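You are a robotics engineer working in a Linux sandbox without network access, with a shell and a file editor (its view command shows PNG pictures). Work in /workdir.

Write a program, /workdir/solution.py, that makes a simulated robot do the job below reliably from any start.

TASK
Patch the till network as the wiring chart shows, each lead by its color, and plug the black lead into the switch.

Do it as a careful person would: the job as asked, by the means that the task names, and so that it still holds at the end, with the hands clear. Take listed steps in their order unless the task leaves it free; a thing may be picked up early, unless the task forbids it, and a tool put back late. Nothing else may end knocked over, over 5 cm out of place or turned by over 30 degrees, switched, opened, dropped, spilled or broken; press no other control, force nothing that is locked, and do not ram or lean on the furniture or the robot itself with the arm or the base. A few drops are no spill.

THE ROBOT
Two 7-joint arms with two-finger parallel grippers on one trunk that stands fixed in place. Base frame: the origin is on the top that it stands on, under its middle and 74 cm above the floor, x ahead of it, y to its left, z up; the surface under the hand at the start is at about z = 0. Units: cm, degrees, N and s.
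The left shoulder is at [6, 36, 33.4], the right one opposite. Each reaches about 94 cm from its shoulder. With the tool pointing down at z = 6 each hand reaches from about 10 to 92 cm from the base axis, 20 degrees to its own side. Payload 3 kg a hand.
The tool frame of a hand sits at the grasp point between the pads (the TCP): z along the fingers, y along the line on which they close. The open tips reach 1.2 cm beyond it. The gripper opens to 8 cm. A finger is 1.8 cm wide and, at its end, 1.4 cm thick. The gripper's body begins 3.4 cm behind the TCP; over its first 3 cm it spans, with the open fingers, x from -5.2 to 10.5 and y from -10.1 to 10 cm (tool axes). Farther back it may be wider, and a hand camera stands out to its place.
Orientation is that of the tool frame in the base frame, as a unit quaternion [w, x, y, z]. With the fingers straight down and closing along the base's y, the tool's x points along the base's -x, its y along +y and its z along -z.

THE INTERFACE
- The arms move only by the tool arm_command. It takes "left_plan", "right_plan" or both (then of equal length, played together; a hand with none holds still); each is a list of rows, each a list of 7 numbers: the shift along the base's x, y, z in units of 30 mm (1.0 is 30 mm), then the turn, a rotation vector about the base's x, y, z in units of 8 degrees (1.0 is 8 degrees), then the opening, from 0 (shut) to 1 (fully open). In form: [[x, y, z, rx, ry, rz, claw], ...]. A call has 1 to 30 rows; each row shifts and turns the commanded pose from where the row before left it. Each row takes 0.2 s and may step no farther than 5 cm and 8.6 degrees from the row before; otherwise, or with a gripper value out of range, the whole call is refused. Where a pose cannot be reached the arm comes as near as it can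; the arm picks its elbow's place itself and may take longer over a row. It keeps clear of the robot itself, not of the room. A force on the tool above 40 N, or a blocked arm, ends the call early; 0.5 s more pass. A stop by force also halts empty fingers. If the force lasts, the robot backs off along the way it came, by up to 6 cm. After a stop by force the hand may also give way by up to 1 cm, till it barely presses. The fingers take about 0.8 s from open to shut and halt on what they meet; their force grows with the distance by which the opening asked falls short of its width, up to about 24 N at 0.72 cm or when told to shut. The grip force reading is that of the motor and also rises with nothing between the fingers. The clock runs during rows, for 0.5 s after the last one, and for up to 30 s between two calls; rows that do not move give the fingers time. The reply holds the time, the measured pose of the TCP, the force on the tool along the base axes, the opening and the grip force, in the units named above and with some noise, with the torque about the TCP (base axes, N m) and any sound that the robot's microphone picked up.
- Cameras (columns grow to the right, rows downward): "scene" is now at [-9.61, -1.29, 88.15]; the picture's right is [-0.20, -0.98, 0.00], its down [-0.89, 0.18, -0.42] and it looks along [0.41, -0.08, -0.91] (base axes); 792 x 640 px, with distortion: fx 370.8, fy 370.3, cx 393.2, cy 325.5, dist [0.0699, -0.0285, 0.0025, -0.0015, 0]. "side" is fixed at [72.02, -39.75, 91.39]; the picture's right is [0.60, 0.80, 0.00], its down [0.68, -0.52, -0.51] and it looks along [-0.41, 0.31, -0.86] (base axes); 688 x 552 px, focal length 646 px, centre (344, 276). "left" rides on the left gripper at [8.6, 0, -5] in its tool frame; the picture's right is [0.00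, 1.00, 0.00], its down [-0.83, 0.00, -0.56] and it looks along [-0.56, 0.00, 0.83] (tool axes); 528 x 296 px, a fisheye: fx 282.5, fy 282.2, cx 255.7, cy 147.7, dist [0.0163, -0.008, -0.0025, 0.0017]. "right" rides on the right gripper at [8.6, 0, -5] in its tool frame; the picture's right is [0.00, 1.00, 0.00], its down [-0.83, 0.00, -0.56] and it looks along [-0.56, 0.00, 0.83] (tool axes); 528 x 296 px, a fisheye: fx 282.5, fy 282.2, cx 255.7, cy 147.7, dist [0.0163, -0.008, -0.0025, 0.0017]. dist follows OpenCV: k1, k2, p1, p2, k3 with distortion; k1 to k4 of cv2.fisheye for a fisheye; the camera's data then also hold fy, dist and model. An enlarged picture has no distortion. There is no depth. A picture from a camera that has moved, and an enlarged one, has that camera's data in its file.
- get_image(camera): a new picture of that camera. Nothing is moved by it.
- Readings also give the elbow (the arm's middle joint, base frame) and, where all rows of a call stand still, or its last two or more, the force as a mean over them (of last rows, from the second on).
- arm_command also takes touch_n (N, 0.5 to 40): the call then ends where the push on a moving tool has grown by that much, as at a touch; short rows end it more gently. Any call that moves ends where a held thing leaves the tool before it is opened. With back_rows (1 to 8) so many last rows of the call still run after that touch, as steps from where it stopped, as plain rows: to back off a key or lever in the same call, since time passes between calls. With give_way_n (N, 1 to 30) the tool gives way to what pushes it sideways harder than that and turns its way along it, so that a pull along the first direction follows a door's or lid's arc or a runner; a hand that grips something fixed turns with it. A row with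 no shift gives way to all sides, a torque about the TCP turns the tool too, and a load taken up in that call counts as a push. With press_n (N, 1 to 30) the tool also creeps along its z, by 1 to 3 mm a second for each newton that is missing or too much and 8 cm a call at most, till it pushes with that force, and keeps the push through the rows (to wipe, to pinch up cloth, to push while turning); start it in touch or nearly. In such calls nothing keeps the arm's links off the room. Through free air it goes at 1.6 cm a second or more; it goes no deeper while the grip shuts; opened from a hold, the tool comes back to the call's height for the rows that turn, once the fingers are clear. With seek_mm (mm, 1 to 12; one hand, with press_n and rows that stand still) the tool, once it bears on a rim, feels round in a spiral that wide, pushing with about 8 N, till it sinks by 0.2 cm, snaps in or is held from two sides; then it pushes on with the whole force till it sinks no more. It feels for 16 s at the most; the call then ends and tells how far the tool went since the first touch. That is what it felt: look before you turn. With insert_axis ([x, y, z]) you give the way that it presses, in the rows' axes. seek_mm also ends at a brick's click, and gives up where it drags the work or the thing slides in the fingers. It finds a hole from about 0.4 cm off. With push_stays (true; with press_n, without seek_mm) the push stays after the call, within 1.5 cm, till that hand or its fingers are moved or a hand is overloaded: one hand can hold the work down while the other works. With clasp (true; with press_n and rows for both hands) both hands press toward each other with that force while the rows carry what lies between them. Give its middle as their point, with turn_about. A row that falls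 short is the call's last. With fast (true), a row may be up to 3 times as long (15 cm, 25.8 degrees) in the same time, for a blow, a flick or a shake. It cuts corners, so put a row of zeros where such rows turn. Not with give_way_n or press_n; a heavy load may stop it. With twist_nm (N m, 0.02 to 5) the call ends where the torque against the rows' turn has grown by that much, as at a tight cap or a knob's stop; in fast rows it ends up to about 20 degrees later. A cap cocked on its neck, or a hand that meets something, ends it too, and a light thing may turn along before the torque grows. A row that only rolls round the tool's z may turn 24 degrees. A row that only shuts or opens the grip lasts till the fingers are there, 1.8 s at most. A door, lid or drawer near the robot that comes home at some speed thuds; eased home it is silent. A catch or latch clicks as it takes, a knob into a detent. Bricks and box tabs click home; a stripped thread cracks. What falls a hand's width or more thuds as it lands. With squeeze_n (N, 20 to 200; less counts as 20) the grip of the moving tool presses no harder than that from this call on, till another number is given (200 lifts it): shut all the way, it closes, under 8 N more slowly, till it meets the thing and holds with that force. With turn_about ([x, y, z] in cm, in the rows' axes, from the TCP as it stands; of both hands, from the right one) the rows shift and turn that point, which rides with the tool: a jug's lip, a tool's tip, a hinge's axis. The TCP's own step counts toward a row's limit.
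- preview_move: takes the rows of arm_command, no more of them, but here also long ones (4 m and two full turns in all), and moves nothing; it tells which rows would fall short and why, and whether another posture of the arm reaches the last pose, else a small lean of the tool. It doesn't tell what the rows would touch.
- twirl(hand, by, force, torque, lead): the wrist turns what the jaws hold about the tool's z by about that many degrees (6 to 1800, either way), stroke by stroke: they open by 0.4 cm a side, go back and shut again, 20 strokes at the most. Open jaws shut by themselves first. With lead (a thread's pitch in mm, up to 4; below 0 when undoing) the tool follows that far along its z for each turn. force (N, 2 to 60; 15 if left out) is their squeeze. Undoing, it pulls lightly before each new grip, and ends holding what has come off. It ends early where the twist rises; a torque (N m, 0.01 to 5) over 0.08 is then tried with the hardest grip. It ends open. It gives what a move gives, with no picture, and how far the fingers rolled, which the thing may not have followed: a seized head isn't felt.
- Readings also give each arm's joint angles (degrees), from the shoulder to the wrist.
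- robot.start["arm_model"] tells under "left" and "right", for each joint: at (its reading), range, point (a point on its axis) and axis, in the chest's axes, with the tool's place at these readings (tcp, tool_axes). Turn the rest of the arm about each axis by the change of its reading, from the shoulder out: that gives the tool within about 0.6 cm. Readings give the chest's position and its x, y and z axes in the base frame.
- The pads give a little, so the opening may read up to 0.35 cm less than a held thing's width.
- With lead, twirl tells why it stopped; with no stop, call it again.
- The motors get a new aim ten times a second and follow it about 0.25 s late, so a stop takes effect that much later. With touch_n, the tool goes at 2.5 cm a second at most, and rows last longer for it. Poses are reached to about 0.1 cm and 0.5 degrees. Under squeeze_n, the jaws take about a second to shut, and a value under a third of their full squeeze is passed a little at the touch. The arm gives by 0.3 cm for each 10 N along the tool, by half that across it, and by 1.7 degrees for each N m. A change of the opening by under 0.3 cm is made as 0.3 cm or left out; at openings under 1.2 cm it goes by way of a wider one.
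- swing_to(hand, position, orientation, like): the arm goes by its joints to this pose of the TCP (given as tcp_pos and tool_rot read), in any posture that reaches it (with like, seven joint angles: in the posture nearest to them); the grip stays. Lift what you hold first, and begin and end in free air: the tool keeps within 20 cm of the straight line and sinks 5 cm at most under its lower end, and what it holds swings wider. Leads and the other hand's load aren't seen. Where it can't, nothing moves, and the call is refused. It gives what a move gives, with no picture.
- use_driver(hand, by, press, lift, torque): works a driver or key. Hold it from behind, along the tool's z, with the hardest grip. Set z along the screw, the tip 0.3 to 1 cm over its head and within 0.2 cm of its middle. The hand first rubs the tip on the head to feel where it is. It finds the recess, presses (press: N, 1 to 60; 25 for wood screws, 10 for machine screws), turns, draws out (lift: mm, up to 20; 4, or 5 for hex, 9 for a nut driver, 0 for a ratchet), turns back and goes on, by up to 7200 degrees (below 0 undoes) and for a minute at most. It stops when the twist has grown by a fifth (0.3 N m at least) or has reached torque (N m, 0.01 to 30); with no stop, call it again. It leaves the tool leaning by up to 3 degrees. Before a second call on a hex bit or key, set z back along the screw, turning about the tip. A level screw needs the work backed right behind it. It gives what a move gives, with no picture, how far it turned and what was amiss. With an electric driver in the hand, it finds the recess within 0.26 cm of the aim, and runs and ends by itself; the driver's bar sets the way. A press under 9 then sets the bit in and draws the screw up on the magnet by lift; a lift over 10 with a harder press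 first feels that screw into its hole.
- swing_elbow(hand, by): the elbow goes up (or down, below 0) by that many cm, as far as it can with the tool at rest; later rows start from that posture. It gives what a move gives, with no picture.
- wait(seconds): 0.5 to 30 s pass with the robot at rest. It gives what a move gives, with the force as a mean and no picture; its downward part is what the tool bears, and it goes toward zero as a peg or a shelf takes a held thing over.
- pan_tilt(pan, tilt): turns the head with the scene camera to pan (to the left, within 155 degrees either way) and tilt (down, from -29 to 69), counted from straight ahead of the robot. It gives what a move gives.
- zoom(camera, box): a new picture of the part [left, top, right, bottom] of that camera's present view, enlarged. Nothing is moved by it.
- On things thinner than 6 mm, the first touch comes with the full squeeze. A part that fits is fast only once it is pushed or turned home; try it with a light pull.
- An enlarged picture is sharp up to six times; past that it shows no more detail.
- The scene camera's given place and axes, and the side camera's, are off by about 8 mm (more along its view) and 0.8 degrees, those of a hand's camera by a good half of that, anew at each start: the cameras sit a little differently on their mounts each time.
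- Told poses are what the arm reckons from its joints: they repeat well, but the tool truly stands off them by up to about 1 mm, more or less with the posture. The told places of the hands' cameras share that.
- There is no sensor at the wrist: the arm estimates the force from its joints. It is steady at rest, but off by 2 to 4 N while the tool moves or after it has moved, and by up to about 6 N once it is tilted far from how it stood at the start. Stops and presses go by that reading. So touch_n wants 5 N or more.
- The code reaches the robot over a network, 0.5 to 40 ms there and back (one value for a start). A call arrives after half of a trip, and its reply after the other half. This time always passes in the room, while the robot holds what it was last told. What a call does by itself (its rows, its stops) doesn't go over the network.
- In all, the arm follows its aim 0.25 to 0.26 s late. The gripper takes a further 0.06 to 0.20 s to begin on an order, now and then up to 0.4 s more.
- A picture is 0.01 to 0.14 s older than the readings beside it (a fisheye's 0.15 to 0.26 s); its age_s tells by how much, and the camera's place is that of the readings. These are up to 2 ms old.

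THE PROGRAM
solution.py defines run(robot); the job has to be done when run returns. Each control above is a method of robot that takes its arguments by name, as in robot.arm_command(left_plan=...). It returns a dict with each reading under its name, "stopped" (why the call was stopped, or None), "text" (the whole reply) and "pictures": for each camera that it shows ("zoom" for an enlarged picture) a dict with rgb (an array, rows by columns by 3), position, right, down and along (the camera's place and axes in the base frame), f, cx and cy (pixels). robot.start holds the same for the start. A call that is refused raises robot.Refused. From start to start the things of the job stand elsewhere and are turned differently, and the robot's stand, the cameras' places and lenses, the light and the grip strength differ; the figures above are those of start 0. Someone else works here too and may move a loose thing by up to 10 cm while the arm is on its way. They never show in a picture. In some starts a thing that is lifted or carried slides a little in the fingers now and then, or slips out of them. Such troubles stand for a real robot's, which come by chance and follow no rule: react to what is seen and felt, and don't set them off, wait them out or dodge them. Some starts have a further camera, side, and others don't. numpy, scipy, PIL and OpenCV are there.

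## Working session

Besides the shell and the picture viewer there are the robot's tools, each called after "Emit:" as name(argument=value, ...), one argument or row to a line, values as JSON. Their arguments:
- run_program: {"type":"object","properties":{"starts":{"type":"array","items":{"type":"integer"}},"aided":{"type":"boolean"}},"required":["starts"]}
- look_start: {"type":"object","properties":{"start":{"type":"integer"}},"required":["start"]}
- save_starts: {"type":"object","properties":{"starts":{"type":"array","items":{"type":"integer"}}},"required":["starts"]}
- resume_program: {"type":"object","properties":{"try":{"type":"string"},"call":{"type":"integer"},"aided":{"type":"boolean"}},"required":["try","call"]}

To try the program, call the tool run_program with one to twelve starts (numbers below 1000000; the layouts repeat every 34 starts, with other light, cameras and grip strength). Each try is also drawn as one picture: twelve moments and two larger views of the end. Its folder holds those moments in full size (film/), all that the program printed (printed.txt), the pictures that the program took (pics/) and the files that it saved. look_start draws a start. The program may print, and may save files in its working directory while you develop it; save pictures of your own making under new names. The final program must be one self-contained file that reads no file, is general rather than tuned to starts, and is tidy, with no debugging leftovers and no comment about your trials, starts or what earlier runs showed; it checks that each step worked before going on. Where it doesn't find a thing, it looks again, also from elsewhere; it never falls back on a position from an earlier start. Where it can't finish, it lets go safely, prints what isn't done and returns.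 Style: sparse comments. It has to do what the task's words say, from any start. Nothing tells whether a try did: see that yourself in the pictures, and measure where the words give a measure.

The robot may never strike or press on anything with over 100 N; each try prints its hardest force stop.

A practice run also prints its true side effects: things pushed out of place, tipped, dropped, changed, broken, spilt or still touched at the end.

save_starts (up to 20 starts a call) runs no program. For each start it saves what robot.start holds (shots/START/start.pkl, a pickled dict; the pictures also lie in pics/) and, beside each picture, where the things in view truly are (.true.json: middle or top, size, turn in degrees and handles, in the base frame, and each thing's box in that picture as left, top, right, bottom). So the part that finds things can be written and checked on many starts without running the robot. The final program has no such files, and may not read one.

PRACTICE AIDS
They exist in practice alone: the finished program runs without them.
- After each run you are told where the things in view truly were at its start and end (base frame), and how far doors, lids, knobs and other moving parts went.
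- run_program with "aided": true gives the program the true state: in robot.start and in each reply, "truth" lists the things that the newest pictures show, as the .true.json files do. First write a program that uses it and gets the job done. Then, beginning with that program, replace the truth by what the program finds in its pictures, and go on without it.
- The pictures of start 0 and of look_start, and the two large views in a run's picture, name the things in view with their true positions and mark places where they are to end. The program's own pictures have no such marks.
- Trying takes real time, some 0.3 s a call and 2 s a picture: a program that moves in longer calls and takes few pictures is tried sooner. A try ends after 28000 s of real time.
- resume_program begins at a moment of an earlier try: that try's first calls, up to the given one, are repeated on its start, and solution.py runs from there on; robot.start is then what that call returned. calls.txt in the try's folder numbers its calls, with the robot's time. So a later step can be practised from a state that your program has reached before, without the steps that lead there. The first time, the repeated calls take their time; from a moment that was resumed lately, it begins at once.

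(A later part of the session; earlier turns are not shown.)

```bash
cd /workdir; cat src/p3_arm.py src/p4_setup.py
```

```text
# ---------------------------------------------------------------- arms

class Arm:
    """One arm with its camera, driven in the board's frame."""

    def __init__(self, job, name):
        self.job, self.name = job, name
        self.side = 1 if name == 'left' else -1
        self.shoulder = np.array(job.robot.start['chest position']) + [6.0, 36.0 * self.side, 0.0]
        self.mount = np.zeros(6)
        self.opening = min(8.0, float(self.reading('gripper_width')))
        self.holding = False
        self.goal = self.measured(self.wound_yaw())
        lens = View.of(job.robot.start['pictures'][name])
        self.lens = lens.placed(inv(frame(self.goal)) @ lens.T)

    def reading(self, key):
        return np.array(self.job.reply[f'{self.name}_{key}'], float)

    def measured(self, near_yaw):
        T = np.eye(4)
        T[:3, :3] = Rotation.from_quat(np.roll(self.reading('tool_rot'), -1)).as_matrix() @ FLIP
        T[:3, 3] = self.reading('tcp_pos')
        return coords(T, near_yaw)

    def to_base(self, v):
        board = self.job.board
        return np.concatenate([apply(frame(board), v[..., :3]), v[..., 3:] + [board[3], 0, 0]], -1)

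    def to_board(self, v):
        board = self.job.board
        return np.concatenate([apply(inv(frame(board)), v[..., :3]), v[..., 3:] - [board[3], 0, 0]], -1)

    @property
    def aim(self):
        return self.to_board(self.goal)

    @property
    def at(self):
        return self.to_board(self.measured(self.goal[3]))

    @property
    def force(self):
        return self.reading('contact_force') @ frame(self.job.board)[:3, :3]

    def strain(self, v):
        """Below 1 where the arm can take the pose; the yaw counts with its winding."""
        v = self.to_base(v)
        up = frame(v)[..., :3, 2]
        flange = v[..., :3] + 20.7 * up - self.shoulder
        radial = flange - np.sum(flange * up, -1, keepdims=True) * up
        stretch = norm(flange - 8.8 * radial / norm(radial, axis=-1, keepdims=True), axis=-1)
        twist = self.side * (v[..., 3] - bearing(flange)) + 45.0
        # The idle arm needs more room at the height of its shoulder, and when it is reached past.
        other = flange[..., :2] + [0.0, 2 * self.shoulder[1]]
        past = np.clip(1 - self.side * other[..., 1] / 8, 0, 1.5)
        room = 21 + past * np.interp(v[..., 2], [7, 13], [0.5, 3.7]) + np.interp(v[..., 2], [14, 17], [0, 5])
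        return np.max([0.5 + (stretch / 70.5) ** 2 / 2, 26.7 / norm(flange, axis=-1),
                       np.abs(twist) / 152.0, room / norm(other, axis=-1)], 0)

    def effort(self, v):
        """The worst strain on the way down to the pose along the fingers."""
        return np.max([self.strain(backed(v, height)) for height in (0, 6, 12)], 0)

    def cramp(self, v):
        """How far the pose lies within the ring round the arm's own base where its elbow is nearly folded."""
        return np.clip(35 - norm(self.to_base(v)[..., :2] - self.shoulder[:2], axis=-1), 0, None)

    def route(self, start, end, limit):
        """A path that bends and leans away from where the strain would pass the limit, short of the boxes."""
        line = np.linspace(start, end, 10)

        def bends(x):
            ahead, left, pitch, roll = np.pad(x.reshape(4, -1), ((0, 0), (1, 1)))
            return pose(ahead, left, 0, 0, 3 * pitch, 3 * roll)

        def cost(x):
            path = line + bends(x)
            return np.r_[0.3 * x, np.diff(bends(x), axis=0).ravel() * np.tile([1, 1, 0, 0, 0.4, 0.4], len(line) - 1),
                         300 * np.clip(self.strain(path) - limit, 0, None),
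                         10 * np.clip(path[:, 0] - np.maximum(line[:, 0], -4.5), 0, None)]

        return list(line + bends(least_squares(cost, np.zeros(4 * (len(line) - 2)), max_nfev=20).x))

    def way(self, start, end, onward):
        """A route from which the robot says that it can go on through the onward poses; None if there is none."""
        routes = (self.route(start, end, limit) for limit in (0.96, 0.9, 0.85))
        return next((route for route in routes if self.can(route + onward)), None)

    def rows(self, path, step):
        rows, last = [], self.goal
        for v in map(self.to_base, path):
            # Close to its own base the arm swings its elbow about, so it is given more time there.
            stride = min(step, 2.2) if norm(v[:2] - self.shoulder[:2]) < 42 else step
            count = int(max(1, np.ceil(norm(v[:3] - last[:3]) / stride), np.ceil(np.abs(v - last)[3:].sum() / 8.2)))
            frames = [frame(last + (v - last) * k / count) for k in range(count + 1)]
            for a, b in zip(frames, frames[1:]):
                turn = Rotation.from_matrix(b[:3, :3] @ a[:3, :3].T).as_rotvec(degrees=True)
                rows.append(np.r_[(b - a)[:3, 3] / 3.0, turn / 8.0, self.opening / 8.0].tolist())
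            last = v
        return rows

    def can(self, path):
        """Whether the robot says that it can follow the whole path from here."""
        rows = np.array(self.rows(path, 4.5))
        merged = []
        for group in np.array_split(rows, min(len(rows), 30)):
            turn = Rotation.identity()
            for row in group:
                turn = Rotation.from_rotvec(8.0 * row[3:6], degrees=True) * turn
            merged.append(np.r_[group[:, :3].sum(0), turn.as_rotvec(degrees=True) / 8.0, group[-1, 6]].tolist())
        try:
            return 'fall short' not in self.job.robot.preview_move(**{f'{self.name}_plan': merged})['text']
        except self.job.robot.Refused:
            return False

    def move(self, *path, opening=None, step=4.5, rest=0, **options):
        """Follows the path; returns why it was cut short, if it was."""
        if opening is not None:
            self.opening, self.holding = opening, False
        rows = self.rows(path, step) if path else []
        rows += [[0.0] * 6 + [float(self.opening) / 8.0]] * max(rest, not path)
        for first in range(0, len(rows), 30):
            reply = self.job.robot.arm_command(**{f'{self.name}_plan': rows[first:first + 30]}, **options)
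            self.job.reply = reply
            if reply['stopped'] or 'press_n' in options:
                self.goal = self.measured(self.wound_yaw())
                self.holding &= 'left the tool' not in reply['text']
                return reply['stopped'] or ''
        if path:
            self.goal = self.to_base(path[-1])
            miss = self.at - path[-1]
            if norm(miss[:3]) > 0.9 or norm(miss[3:]) > 5:
                self.goal = self.measured(self.wound_yaw())
                return 'out of reach'
        return ''

    def wound_yaw(self):
        """The hand's yaw with its winding, roughly, from the wrist's last joint."""
        return bearing(self.reading('tcp_pos') - self.shoulder) + self.side * self.reading('joint angles')[6]

    def go(self, *path, **options):
        stopped = self.move(*path, **options)
        if stopped:
            raise Trouble(f'the {self.name} arm did not arrive ({stopped})')

    def swing(self, azimuth, radius, z, yaw):
        """By the joints to an upright pose, with the elbow straight over the arm."""
        upper, fore, out, rise = 32.7, 39.3, radius - 8.8, z + 20.7 - self.shoulder[2]
        span = np.hypot(out, rise)
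        elbow = 206.7 - np.degrees(np.arccos((upper ** 2 + fore ** 2 - span ** 2) / (2 * upper * fore)))
        lean = 75.4 - np.degrees(np.arctan2(rise, out) + np.arccos((upper ** 2 + span ** 2 - fore ** 2) / (2 * upper * span)))
        like = [-self.side * azimuth, lean, 0.0, elbow, 0.0, 180 - lean - elbow, self.side * (yaw - azimuth)]
        goal = pose(*(self.shoulder[:2] + radius * heading(azimuth)), z, yaw)
        orientation = np.roll(Rotation.from_matrix(frame(goal)[:3, :3] @ FLIP).as_quat(), 1)
        self.job.reply = self.job.robot.swing_to(hand=self.name, position=goal[:3].tolist(),
                                                 orientation=orientation.tolist(), like=[float(q) for q in like])
        self.goal = self.measured(self.wound_yaw()) if self.job.reply['stopped'] else goal
        if self.job.reply['stopped']:
            raise Trouble(f'the {self.name} arm was stopped on its way')

    def shaft(self, v, spare=0):
        """The nearest upright pose above which the hand can go straight up, clear of the robot and the chart."""
        x, y, turn = combinations(*[np.arange(-20, 21, 2.0)] * 2, [0, 20, -20, 45, -45, 90, -90])
        spots = v * [1, 1, 1, 1, 0, 0] + pose(x, y, 0, turn)
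        high = spots * [1, 1, 0, 1, 1, 1] + pose(z=TRAVEL_Z)
        reach, trunk = (norm(self.to_base(spots)[:, :2] - middle, axis=1) for middle in (self.shoulder[:2], 0))
        cost = (np.hypot(x, y) + np.abs(turn) / 8 + 300 * np.clip(self.strain(high) - 0.96 + spare / 200, 0, None)
                + 5 * np.clip(33 + spare - reach, 0, None) + 3 * np.clip(min(20, norm(self.to_base(v)[:2])) - trunk, 0, None)
                + np.clip(spots[:, 0] - max(v[0], -2), 0, None) + 9 * np.clip(spots[:, 0] - max(v[0], 2), 0, None))
        return spots[cost.argmin()]

    def snagged(self):
        """Whether a lead shows in front of a finger, where it can hang on the ledge behind the pad."""
        ys = self.opening / 2 + np.linspace(0.3, 1.1, 9)
        fingers = apply(frame(self.at), grid([-0.9], np.r_[ys, -ys], np.linspace(-0.6, 1.4, 21))[0])
        image, _ = self.look(WIDE).sample(fingers)
        DBG('   snagged', [np.mean(tint(image, colour) > 0).round(3) for colour in PATCH_COLOURS], self.at, self.force)
        return any(np.mean(tint(image, colour) > 0) > 0.04 for colour in PATCH_COLOURS)

    def shake_off(self, height):
        """Rises gently to that height, and turns the fingers about for as long as a lead hangs on them."""
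        top = np.r_[self.aim[:2], height, self.aim[3:]]
        for turn in (pose(yaw=50), pose(yaw=-50), pose(roll=35), pose(roll=-35)) * 2:
            if 'force' not in self.move(top, step=1, touch_n=10) and not self.snagged():
                return
            low = self.aim - pose(z=1)
            if self.job.clear((low + turn)[None], 8.0)[0] and self.can([low + turn]):
                self.move(low, low + turn, opening=8.0, touch_n=SNAG)

    def rise(self):
        """Up to travelling height: straight, else farther out from the shoulder, else by the joints."""
        guard = {'touch_n': SNAG} if self.goal[2] < CLEAR_Z + 1.5 else {}
        for spare, low, high in ((0, 9, 1), (4, 5, 8), (9, 5, 8), (15, 3, 8)):
            if self.goal[2] > TRAVEL_Z - high:
                return
            if self.goal[2] > 8 and self.reading('joint angles')[5] < -25:
                break
            lifted = self.aim + pose(z=np.clip(low - self.goal[2], 0, 6))
            spot = self.shaft(lifted, spare)
            if 'force' in self.move(lifted, spot, np.r_[spot[:2], TRAVEL_Z, spot[3:]], **guard):
                self.shake_off(max(self.goal[2] + 3, CLEAR_Z))
        if self.goal[2] < 8:
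            self.move(self.aim - pose(np.clip(self.aim[0] + 10, 0, 8)), step=1.5, touch_n=SNAG)
        spot = self.shaft(self.aim, 4)
        self.swing_round(self.to_base(np.r_[spot[:2], TRAVEL_Z, spot[3:]]))

    def swing_round(self, goal):
        """Round the arm's own base to an upright pose in the base frame."""
        start, end = (np.array([bearing(v[:2] - self.shoulder[:2]), norm(v[:2] - self.shoulder[:2]), v[2], v[3]])
                      for v in (self.goal, goal))
        for share in np.linspace(0, 1, 2 + int(abs(end[0] - start[0]) / 75))[1:]:
            self.swing(*(start + share * (end - start)))

    def travel(self, target, opening):
        """Up, across and down to the target."""
        self.rise()
        spot = self.shaft(target)
        self.swing_round(self.to_base(np.r_[spot[:2], TRAVEL_Z, spot[3:]]))
        path = [np.r_[spot[:2], target[2:]], target]
        if not self.can(path):
            raise Trouble(f'the {self.name} arm cannot get there')
        self.go(*path, opening=opening, rest=2)

    def park(self):
        azimuth = PARK_AZIMUTH * self.side
        spot = pose(*(self.shoulder[:2] + PARK_REACH * heading(azimuth)), PARK_Z, azimuth)
        if norm(self.goal - spot) > 0.5:
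            self.rise()
            self.swing_round(spot)

    def zoom_on(self, point, span):
        """The zoom that shows so many cm round a point of the hand's frame."""
        x, y, z = apply(inv(self.lens.T @ frame(self.mount)), point)
        return np.degrees([np.arctan2(x, np.hypot(y, z)), np.arctan2(y, z), span / norm([x, y, z])])

    def picture(self, zoom):
        """A zoomed picture as the robot tells it, in the base frame."""
        column, row, width = self.lens.f * np.radians(zoom) + np.r_[self.lens.centre, 0]
        row = min(row, len(self.lens.rgb) - 3)
        box = np.round([column - width / 2, row - 2, column + width / 2, row + 2]).tolist()
        return View.of(self.job.robot.zoom(camera=self.name, box=box)['pictures']['zoom'])

    def look(self, zoom):
        view = self.picture(zoom)
        return view.placed(inv(frame(self.job.board)) @ view.T @ frame(self.mount))


# ---------------------------------------------------------------- the job

@dataclass
class Grasp:
    cost: float
    kind: str
    arm: Arm
    hand: np.ndarray
    opening: float
    direct: bool
    plug: Plug
    port: int

    @property
    def pinch(self):
        """The step of the cable that lies between the fingers."""
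        return norm(self.plug.cable - self.hand[:2], axis=1).argmin()

    @property
    def beyond(self):
        """The length of lead from the fingers to the plug's front."""
        return 0.5 * self.pinch - TAIL

    @property
    def onward(self):
        """The bearing of the cable, towards the plug, at the fingers."""
        return bearing(self.plug.cable[self.pinch - 2] - self.plug.cable[self.pinch + 2])


class Job:
    def __init__(self, robot):
        self.robot, self.reply = robot, robot.start
        self.board = pose()
        self.ports = PORTS.copy()
        self.arms = [Arm(self, 'left'), Arm(self, 'right')]
        self.scene = None
        self.scene_fix = np.eye(4)
        self.wiring = None
        self.marks = None
        self.plugged, self.home = set(), set()
        self.history, self.blocked = [], []
        self.doubts, self.turns = Counter(), Counter()

    def park(self):
        for arm in self.arms:
            arm.park()

    def scene_zoom(self, corners):
        """The scene camera's zoom on the given points, in the board's frame."""
        pixels = self.scene.placed(self.scene_fix @ self.scene.T).project(corners)
        size = np.array(self.scene.rgb.shape[1::-1])
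        box = np.r_[np.clip(pixels.min(0), 0, size - 20), np.clip(pixels.max(0), 20, size)]
        view = View.of(self.robot.zoom(camera='scene', box=box.round().tolist())['pictures']['zoom'])
        return view.placed(self.scene_fix @ view.T)

    def locate_board(self):
        for pan, tilt in ((0, 62), (35, 55), (-35, 55), (0, 45), (70, 55), (-70, 55)):
            self.reply = self.robot.pan_tilt(pan=pan, tilt=tilt)
            self.scene = View.of(self.robot.get_image(camera='scene')['pictures']['scene'])
            board = find_board(self.scene, (30, 0), 75, 0.3)
            if board is None:
                continue
            self.scene_fix = inv(frame(board))
            view = self.scene_zoom(block([-5, 14], [-15, -52], [BOX_TOP]))
            shift = find_board(view, (4, SWITCH_MIDDLE), 20, 0.08)
            if shift is not None:
                self.board = coords(frame(board) @ frame(shift))
                self.scene_fix = inv(frame(self.board))
                return
        raise Trouble('the switch was not found')

    def read_wiring(self):
        for left, right in ((15, -50), (25, -20), (-5, -65)):
            self.wiring = read_chart(self.scene_zoom(block([22], [left, right], [8, 27])))
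            if self.wiring:
                self.wiring['black'] = [POWER]
                return
        raise Trouble('the wiring chart could not be read')

    def calibrate(self):
        """Finds the ports and how each hand's camera sits, from several views of the ports."""
        def stations(y, swing):
            return [pose(-4, y, 13, 0, 8), pose(-5, y + swing / 8, 11, -swing, 8), pose(-5, y - swing / 8, 11, swing, 8)]

        def plan(arm):
            middles = (-6.6, -30.7)
            y, swing = min(((y, swing) for y in middles for swing in (40, 30, 20)),
                           key=lambda o: max(0.93, arm.strain(np.array(stations(*o))).max()) - o[1] / 2000 + arm.side * o[0] / 1e4)
            other = pose(-4, sum(middles) - y, 13)
            return stations(y, swing) + [other if arm.strain(other) < 0.98 else pose(-3.2, y, 8, 0, 5)]

        views = []
        for arm, path in sorted(((arm, plan(arm)) for arm in self.arms), key=lambda item: item[1][0][1]):
            if not views:
                self.find_switch_from_above(arm)
            arm.travel(path[0], 8.0)
            for station in path:
                arm.move(station, rest=2)
                views.append((arm, arm.picture(NEAR)))
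            self.adjust(views)
            arm.park()
        self.align_scene()

    def align_scene(self):
        """Corrects the scene camera's told place by where it shows the ports."""
        view = self.scene_zoom(block([-3, 3], [3, -46], [3.4]))
        found = [(port, find_port(view, port, 1.1, False)) for port in self.ports[:POWER]]
        seen = [(port, view.project(spot)) for port, spot in found if spot is not None]
        if len(seen) >= 5:
            ports, pixels = map(np.array, zip(*seen))

            def fix(x):
                return frame(pose(0, -20, 3.4)) @ frame(x) @ frame(pose(0, 20, -3.4))

            def cost(x):
                error = (view.placed(fix(x) @ view.T).project(ports) - pixels).ravel() / view.scale(ports[0]) / 0.05
                return np.r_[error / (1 + error ** 2) ** 0.25, x / [0.5, 0.5, 1, 1, 1, 1]]

            x = least_squares(cost, np.zeros(6)).x
            DBG('scene fix', len(seen), x, np.abs(cost(x)[:-6]).max())
            self.scene_fix = fix(x) @ self.scene_fix

    def find_switch_from_above(self, arm):
        for x, y, z in ((2, SWITCH_MIDDLE, 30), (-5, SWITCH_MIDDLE + 5, 30), (-8, SWITCH_MIDDLE - 5, 25)):
            arm.travel(arm.shaft(pose(x, y, z)), 8.0)
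            shift = find_board(arm.look(WIDE), (4, SWITCH_MIDDLE), 20, 0.08)
            if shift is not None:
                self.board = coords(frame(self.board) @ frame(shift))
                return
        raise Trouble('the hand camera does not see the switch')

    def adjust(self, views):
        """Takes the best fit to the ports. They repeat along the board, so it is begun at several places."""
        fits = []
        for shift in (0, 2.15, -2.15, 4.3, -4.3):
            fits.append(self.fit_ports(views, coords(frame(self.board) @ frame(pose(0, shift)))))
            if fits[-1][0] > 0.9:
                break
        share, board, ports, mounts = max(fits, key=lambda fit: fit[0])
        if share < 0.8:
            raise Trouble('the views of the ports do not agree')
        self.board, self.ports = board, ports
        for arm in self.arms:
            arm.mount = mounts[arm]

    def fit_ports(self, views, start):
        """Gives the share of ports that match, the board's pose, the ports and the cameras' mounts."""
        def unpack(x):
            ports = PORTS.copy()
            ports[SWITCH] += x[4:7]
            mounts = {arm: x[7 + 6 * n:13 + 6 * n] for n, arm in enumerate(self.arms)}
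            return start + pose(*x[:4]), ports, mounts, x[19:].reshape(-1, 3)

        def placed(x):
            board, ports, mounts, slips = unpack(x)
            to_board = inv(frame(board))
            return ports, [view.placed(frame(pose(*slip)) @ to_board @ view.T @ frame(mounts[arm]))
                           for (arm, view), slip in zip(views, slips)]

        def misfit(x):
            ports, cameras = placed(x)
            return np.reshape([(cameras[n].project(ports[k]) - pixel) / cameras[n].scale(ports[k])
                               for n, k, pixel in seen], (-1, 2))

        def cost(x):
            error = misfit(x).ravel() / 0.012
            return np.r_[error / (1 + (error / 3) ** 2) ** 0.25, x / spread]

        spread = np.r_[2, 2, 0.05, 3, 0.04, 0.3, 0.03, [0.6] * 12, [0.05] * 3 * len(views)]
        x = np.r_[np.zeros(7), self.arms[0].mount, self.arms[1].mount, np.zeros(3 * len(views))]
        for search in (1.6, 1.1, 0.2):
            ports, cameras = placed(x)
            sought = [(n, k, find_port(camera, ports[k], search, k == POWER)) for n, camera in enumerate(cameras)
                      for k in np.flatnonzero(camera.shows(camera.project(ports), 0.8 * camera.scale(ports)[:, None]))]
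            seen = [(n, k, cameras[n].project(spot)) for n, k, spot in sought if spot is not None]
            x = least_squares(cost, x, x_scale=spread).x
        good = sum(k != POWER and gap < 0.06 for (_, k, _), gap in zip(seen, norm(misfit(x), axis=1)))
        DBG('adjust', sum(k != POWER for _, k, _ in sought), good, unpack(x)[0][[0, 1, 3]], x[7:10], x[13:16])
        return good / max(sum(k != POWER for _, k, _ in sought), 3 * len(views)), *unpack(x)[:3]
```

```bash
cd /workdir; cat src/p5_plan.py
```

```text
    # ------------------------------------------------------------ planning

    def clear(self, hands, opening, margin=0.2):
        """Whether the hand in each of these poses keeps off the board's boxes and the robot's feet."""
        points = apply(frame(hands), np.r_[HAND_POINTS, finger_points(opening)])
        x, y, z = np.moveaxis(points, -1, 0)
        hit = np.zeros(x.shape, bool)
        for x0, x1, y0, y1, top in SOLIDS:
            hit |= (x > x0 - margin) & (x < x1 + margin) & (y > y0 - margin) & (y < y1 + margin) & (z < top + 0.15)
        for foot, radius in ((pose(), 5.6), *((pose(*arm.shoulder), 10.4) for arm in self.arms)):
            middle = self.arms[0].to_board(foot)
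            hit |= (x - middle[0]) ** 2 + (y - middle[1]) ** 2 < radius ** 2
        return ~hit.any(-1) & (z[..., :len(HAND_POINTS)].min(-1) > 1.7)

    @staticmethod
    def stand(spots, yaw, pitch, roll, opening, floor):
        """Hand poses whose fingers straddle the spots, with their lowest corner at the floor's height."""
        hands = pose(0, 0, 0, yaw, pitch, roll)
        T = frame(hands)
        hands[:, 2] = floor - apply(T, finger_points(opening))[..., 2].min(1)
        up = T[:, :3, 2]
        hands[:, :2] = spots[..., :2] + up[:, :2] * ((hands[:, 2] - spots[..., 2]) / up[:, 2])[:, None]
        return hands

    def serves(self, arm, port):
        return arm.strain(pose(*self.ports[port]) + pose([-3.8, -1.6], 0, [3, 0.6])).max() < 1

    def plug_grasps(self, plug, others):
        """Ways to take the plug by its sides."""
        tall = others[others[:, 2] > 0]
        for grip, opening in ((GRIP_X, 3.0), (GRIP_X, 2.2), (GRIP_X + 0.5, 2.2)):
            spot = apply(frame(plug.pose), [grip, 0, 0]) + [0, 0, 0.25]
            level, lift = pose(*spot, plug.pose[3])[None], np.clip(spot[2] - 0.95, 0, 3)
            flip, pitch, roll, floor = combinations([0, 180], [0, 7, 14, -10, -20, -30], [0, 5, -5, 9, -9, 13, -13, 16, -16],
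                                                    np.array([0.13, 0.4, 0.65, 0.85]) + lift)
            hands = self.stand(spot, plug.pose[3] + flip, pitch, roll, opening, floor)
            bite = spot[2] + 0.45 - apply(frame(hands), [[0, -0.75, -1.2], [0, 0.75, -1.2]])[..., 2].max(1)
            width = opening / 2 + 1.5
            crowd = covered(others, level, 0.8) + np.where(floor > 0.6, covered(tall, level, width), covered(others, level, width))
            cost = (4 * np.clip(1.1 - bite, 0, 1) + np.abs(roll) / 8 + np.abs(pitch) / 10 + 0.7 * (opening < 3)
                    + 5 * (grip - GRIP_X) + crowding(crowd))
            yield 'plug', opening, hands, np.where(bite > 0.46, cost, np.inf), (flip == 0) & (pitch > -15)

    def cable_grasps(self, kind, plug, others):
        """Ways to pinch the cable: near the plug to move it, or farther back to turn it over."""
        first, best, last = (plug.hidden + 3, plug.hidden + 5, 72) if kind == 'cable' else (14, 24, 42)
        steps = np.arange(first, min(len(plug.cable) - 3, last), 2)
        if not len(steps):
            return
        spots = plug.line[steps]
        level = pose(*spots.T, bearing(plug.cable[steps - 2] - plug.cable[steps + 2]))
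        n, turn, pitch, roll = combinations(np.arange(len(steps)), [0, 15, -15, 180, 195, 165], [0, 12, -12, -25], [0, 5, -5])
        for opening in (2.0, 1.3):
            crowd = crowding(covered(others, level, opening / 2 + 1.6)) + np.minimum(covered(others, level, 3.3, 1.8) / 12, 4)
            hands = self.stand(spots[n], level[n, 3] + turn, pitch, roll, opening, np.maximum(spots[n, 2] - 1.1, 0.06))
            cost = (5.9 + np.abs(steps[n] - best) / 7 + spots[n, 2] / 3 + crowd[n] + (turn > 90) + (turn % 180 > 0) * 4 / opening
                    + np.abs(pitch) / 8 + np.abs(roll) / 3 + 2 * (opening < 2))
            yield kind, opening, hands, cost, False

    def slide_grasps(self, plug, others):
        """Ways to press the shut fingertips on a cable that lies along the board, to slide its plug out."""
        steps = np.arange(plug.hidden + 4, min(len(plug.cable) - 3, plug.hidden + 20))
        steps = steps[plug.cable[steps, 0] > -9]
        if len(steps):
            n, front, yaw, pitch = combinations(steps, [0, 0.3, 0.55], [0, 20, -20], [0, 8, 15])
            hands = pose(*plug.cable[n].T, 0.25, yaw, pitch)
            hands[:, :3] += hands[:, :3] - apply(frame(hands), np.c_[front, 0 * n, 0 * n - 1.2][:, None])[:, 0]
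            crossing = np.abs(heading(bearing(plug.cable[n - 2] - plug.cable[n + 2]))[:, 0])
            cost = (8 + np.abs(n - plug.hidden - 5) / 3 + 2 * front + np.abs(yaw) / 20 + pitch / 10 + 6 * crossing ** 2
                    + np.minimum(covered(others, hands, 1.6, 1.2) / 10, 6))
            yield 'slide', 0.0, hands, cost + 2 * crowding(covered(others[others[:, 2] > 0], hands, 1.8, 1.3)), False

    def misgiving(self, arm, kind, hands):
        """Extra cost of hand poses that are like ones tried before."""
        cost = np.zeros(len(hands))
        for grasp, weight in self.history:
            if grasp.kind == kind:
                apart = norm(hands[:, :2] - grasp.hand[:2], axis=1) / 4 + np.abs(wrap(hands[:, 3] - grasp.hand[3])) / 90
                cost += weight * np.clip(1.3 - apart, 0, 1) * (1 if grasp.arm is arm else 0.4)
        for grasp in self.blocked:
            cost += 15 * (grasp.kind == kind) * (norm(hands[:, :2] - grasp.hand[:2], axis=1) < 3)
        return cost

    def grasps(self, plug, port, marks, like=None):
        """The ways found to get at the plug, cheapest first; with `like`, only those near that grasp."""
        others, found, askew = without(marks, plug), [], self.doubts[port] >= 2
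        ways = [*self.cable_grasps('cable', plug, others), *self.slide_grasps(plug, others)]
        if not plug.hidden:
            ways += self.plug_grasps(plug, others)
        if askew:
            ways += self.cable_grasps('turn', plug, others)
        for kind, opening, hands, cost, forward in ways:
            if like and like.kind != kind:
                continue
            cost = np.where(self.clear(hands, opening), cost, np.inf) + askew * {'turn': -4, 'plug': 10}.get(kind, 8)
            for arm, turn in product([like.arm] if like else self.arms, (0, 360, -360)):
                wound = hands + pose(yaw=turn)
                direct = forward & np.full(len(hands), turn == 0 and not askew and self.serves(arm, port))
                effort = arm.effort(wound)
                total = (cost + 4 * (kind == 'plug') * ~direct + 0.3 * arm.cramp(hands)
                         + np.where(effort < 1, 20 * np.clip(effort - 0.9, 0, 1), np.inf))
                if like:
                    apart = norm(wound[:, :2] - like.hand[:2], axis=1) * (kind != 'plug')
                    total += np.where((np.abs(wound[:, 3] - like.hand[3]) < 100) & (apart < 5), apart / 2, np.inf)
                else:
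                    total += self.misgiving(arm, kind, wound)
                found += [Grasp(total[n], kind, arm, wound[n], opening, direct[n], plug, port)
                          for n in np.argsort(total)[:6] if np.isfinite(total[n])]
        return sorted(found, key=lambda grasp: grasp.cost)

    def anchor(self, plug, port):
        """The lead's other end, and how much lead there is from it to the plug; no limit if that end is loose."""
        if plug.colour == 'black':
            return SUPPLY_EXIT[:2] - [3, 0], BLACK_LENGTH - 7
        for other in set(self.wiring[plug.colour]) & self.plugged - {port}:
            return self.ports[other][:2] - [7, 0], PATCH_LENGTH - 10
        far = plug.cable[-1] - plug.pose[:2]
        return plug.pose[:2] + far * PATCH_LENGTH / norm(far), np.inf

    def ease(self, plug, port, places):
        """From 0 to 1, how easily the plug could be taken at each of these places."""
        others = without(self.marks, plug)[::2]
        takes = pose(*(places[:, :2] + GRIP_X * heading(places[:, 3])).T, 1.35, places[:, 3])
        easy = self.clear(takes, 3.0)
        easy &= np.any([(a.effort(takes) < 0.96) & (self.misgiving(a, 'plug', takes) < 2.5) & self.serves(a, port)
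                        for a in self.arms], 0)
        easy[easy] = covered(others[others[:, 2] > 0], takes[easy], 3.4, 2.0) < 2
        ease = easy.astype(float)
        ease[easy] -= 0.45 * (covered(others, takes[easy], 3.0, 2.0) > 1)
        return ease

    def destinations(self, grasp, lean=0):
        """Hand poses, best first, that lay the held lead down so that its plug is easy to take."""
        plug, port, arm = grasp.plug, grasp.port, grasp.arm
        now, stance = plug.pose, grasp.hand
        anchor, limit = self.anchor(plug, port)
        if lean:
            # A lifted plug comes down again straight ahead of the fingers.
            now = pose(*(stance[:2] + 0.85 * grasp.beyond * heading(grasp.onward)), 0, now[3] + wrap(grasp.onward - now[3]))
            stance = pose(*stance[:2], 1.9 - apply(frame(pose(roll=lean)), HAND_POINTS)[:, 2].min(), stance[3], 0, lean)
        xs, ys, turns = np.arange(-29, -3, 2.0), np.arange(-58, 21, 2.0), np.arange(-120, 121, 15.0)
        x, y, turn = combinations(xs, ys, turns)
        places = pose(x, y, 0, now[3] + turn)
        ease = self.ease(plug, port, places)
        room = ndi.uniform_filter(ease.reshape(len(xs), len(ys), -1), 3, mode='nearest').ravel()

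        before, after = now[:2] - anchor, places[:, :2] - anchor
        distance, lever = norm(after - before, axis=1), stance[:2] - now[:2]
        hands = pose(*(places[:, :2] + apply(frame(pose(yaw=turn)), [np.r_[lever, 0]])[:, 0, :2]).T,
                     stance[2], stance[3] + turn, *stance[4:])
        trunk = np.minimum(*(norm(arm.to_base(v)[:, :2], axis=1) for v in (places, hands)))
        slack, chord, span = limit - grasp.beyond, hands[:, :2] - anchor, norm(stance[:2] - anchor)
        bend = turn - wrap(bearing(after) - bearing(before))
        if np.isfinite(limit):
            # Slack has to bulge out flat towards the robot, or it rears up into a loop.
            bulge = np.degrees(np.sqrt(6 * np.clip(1 - norm(chord, axis=1) / slack, 0, 1)))
            bend = places[:, 3] - lie(port) - wrap(bearing(chord) - lie(port)) + np.sign(lie(port)) * bulge
        cost = (8 * (1 - ease) + 10 * (1 - room) + 0.15 * distance + 0.5 * arm.cramp(hands)
                + 0.3 * np.clip(span - norm(chord, axis=1), 0, None) + 0.02 * np.abs(bend) + 0.07 * np.clip(np.abs(bend) - 30, 0, None)
                + 0.06 * np.clip(np.abs(places[:, 3]) - 100, 0, None) + 0.6 * np.clip(21 - trunk, 0, None)
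                + 0.5 * np.clip(np.abs(y + 20) - 34, 0, None) + 0.2 * np.clip(np.abs(x + 15) - 4, 0, None))
        usable = (arm.effort(hands) < 1) & self.clear(hands, 3.0)
        if lean:
            wrist, body = backed(hands, 21), apply(frame(hands), HAND_POINTS)
            usable &= (wrist[:, 0] < -3) & (np.abs(wrist[:, 1] + 22) < 38)
            usable &= np.all((body[..., 0] < -9) | (body[..., 2] > 7), 1)
            usable &= norm(chord, axis=1) ** 2 + (TURN_Z - 4) ** 2 < slack ** 2
        else:
            # A plug far from the fingers follows only a pull.
            cost += max(norm(lever) - 7, 0) * (np.abs(turn) / 100 + 0.03 * (distance - (after - before) @ lever / norm(lever)))
            cost += 10 * (distance + np.abs(turn) / 10 < 3)
            usable &= norm(chord, axis=1) <= max(slack, span)
        order = np.flatnonzero(usable)[np.argsort(cost[usable])][:200]
        order = order[np.argsort(cost[order] + 3 * (covered(without(self.marks, plug), hands[order], 2.6) > 2))]
        DBG('destinations', lean, len(order), *[f'{places[n][[0, 1, 3]].round()} {cost[n]:.1f} {room[n]:.2f}' for n in order[:1]])
        return hands[order[np.isin(np.arange(len(order)), (0, 1, 3, 7, 15, 31))]]

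    def pulls(self, grasp, pivot):
        """Hand poses, best first, that swing the cable round its fixed end and so draw the plug after it."""
        arm, stance, behind = grasp.arm, grasp.hand, grasp.plug.cable[grasp.pinch - 20]
        swing, share, follow = combinations(np.arange(-120, 121, 10.0), [0.95, 0.8], [0.7, 0.35, 0])
        lever = stance[:2] - pivot
        hands = pose(*(pivot + norm(lever) * share[:, None] * heading(bearing(lever) + swing)).T,
                     stance[2] + 1.7, stance[3] + follow * swing, *stance[4:])
        cost = (arm.cramp(hands) - np.minimum(norm(hands[:, :2] - behind, axis=1), 28) + np.abs(swing) * (1 - follow) / 30
                + np.clip(hands[:, 0] + 10, 0, None))
        usable = np.flatnonzero((arm.effort(hands) < 1) & self.clear(hands, 5.0) & (np.abs(hands[:, 1] + 20) < 38))
        DBG('pulls', hands[usable[np.argsort(cost[usable])][:1]])
        return hands[usable[np.argsort(cost[usable])][:18:3]]

    def choose(self, ends):
        """The next grasp: a lead that is half done comes first, then the one nearest the board."""
        def urgency(colour):
            nearest = max(plug.pose[0] for plug, _ in ends if plug.colour == colour)
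            return not self.plugged & set(self.wiring[colour]), -nearest

        order = sorted({plug.colour for plug, _ in ends}, key=urgency)
        options = []
        for plug, port in ends:
            for grasp in self.grasps(plug, port, self.marks)[:1]:
                cost = (grasp.cost + 18 * order.index(plug.colour) + 3 * (port in SWITCH) + 6 * bool(plug.hidden)
                        + sum(weight for tried, weight in self.history if tried.port == port) / 2)
                anchor, limit = self.anchor(plug, port)
                if np.isinf(limit):
                    # The end that is plugged first shoves the other one along, or drags it under what crosses it.
                    cost += 0.2 * max(PATCH_LENGTH - 8 - norm(self.ports[port][:2] - [8, 0] - anchor), 0)
                    cost -= 7 * (covered(without(self.marks, plug), pose(*plug.cable[:26].T), 0.7, 0.7).max() > 5)
                options.append((cost, grasp))
                DBG('   option', round(options[-1][0], 1), plug.colour, port, plug.pose[[0, 1, 3]], grasp.kind, grasp.arm.name, grasp.hand, grasp.opening, grasp.direct)
        return min(options, key=lambda option: option[0])[1] if options else None
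```

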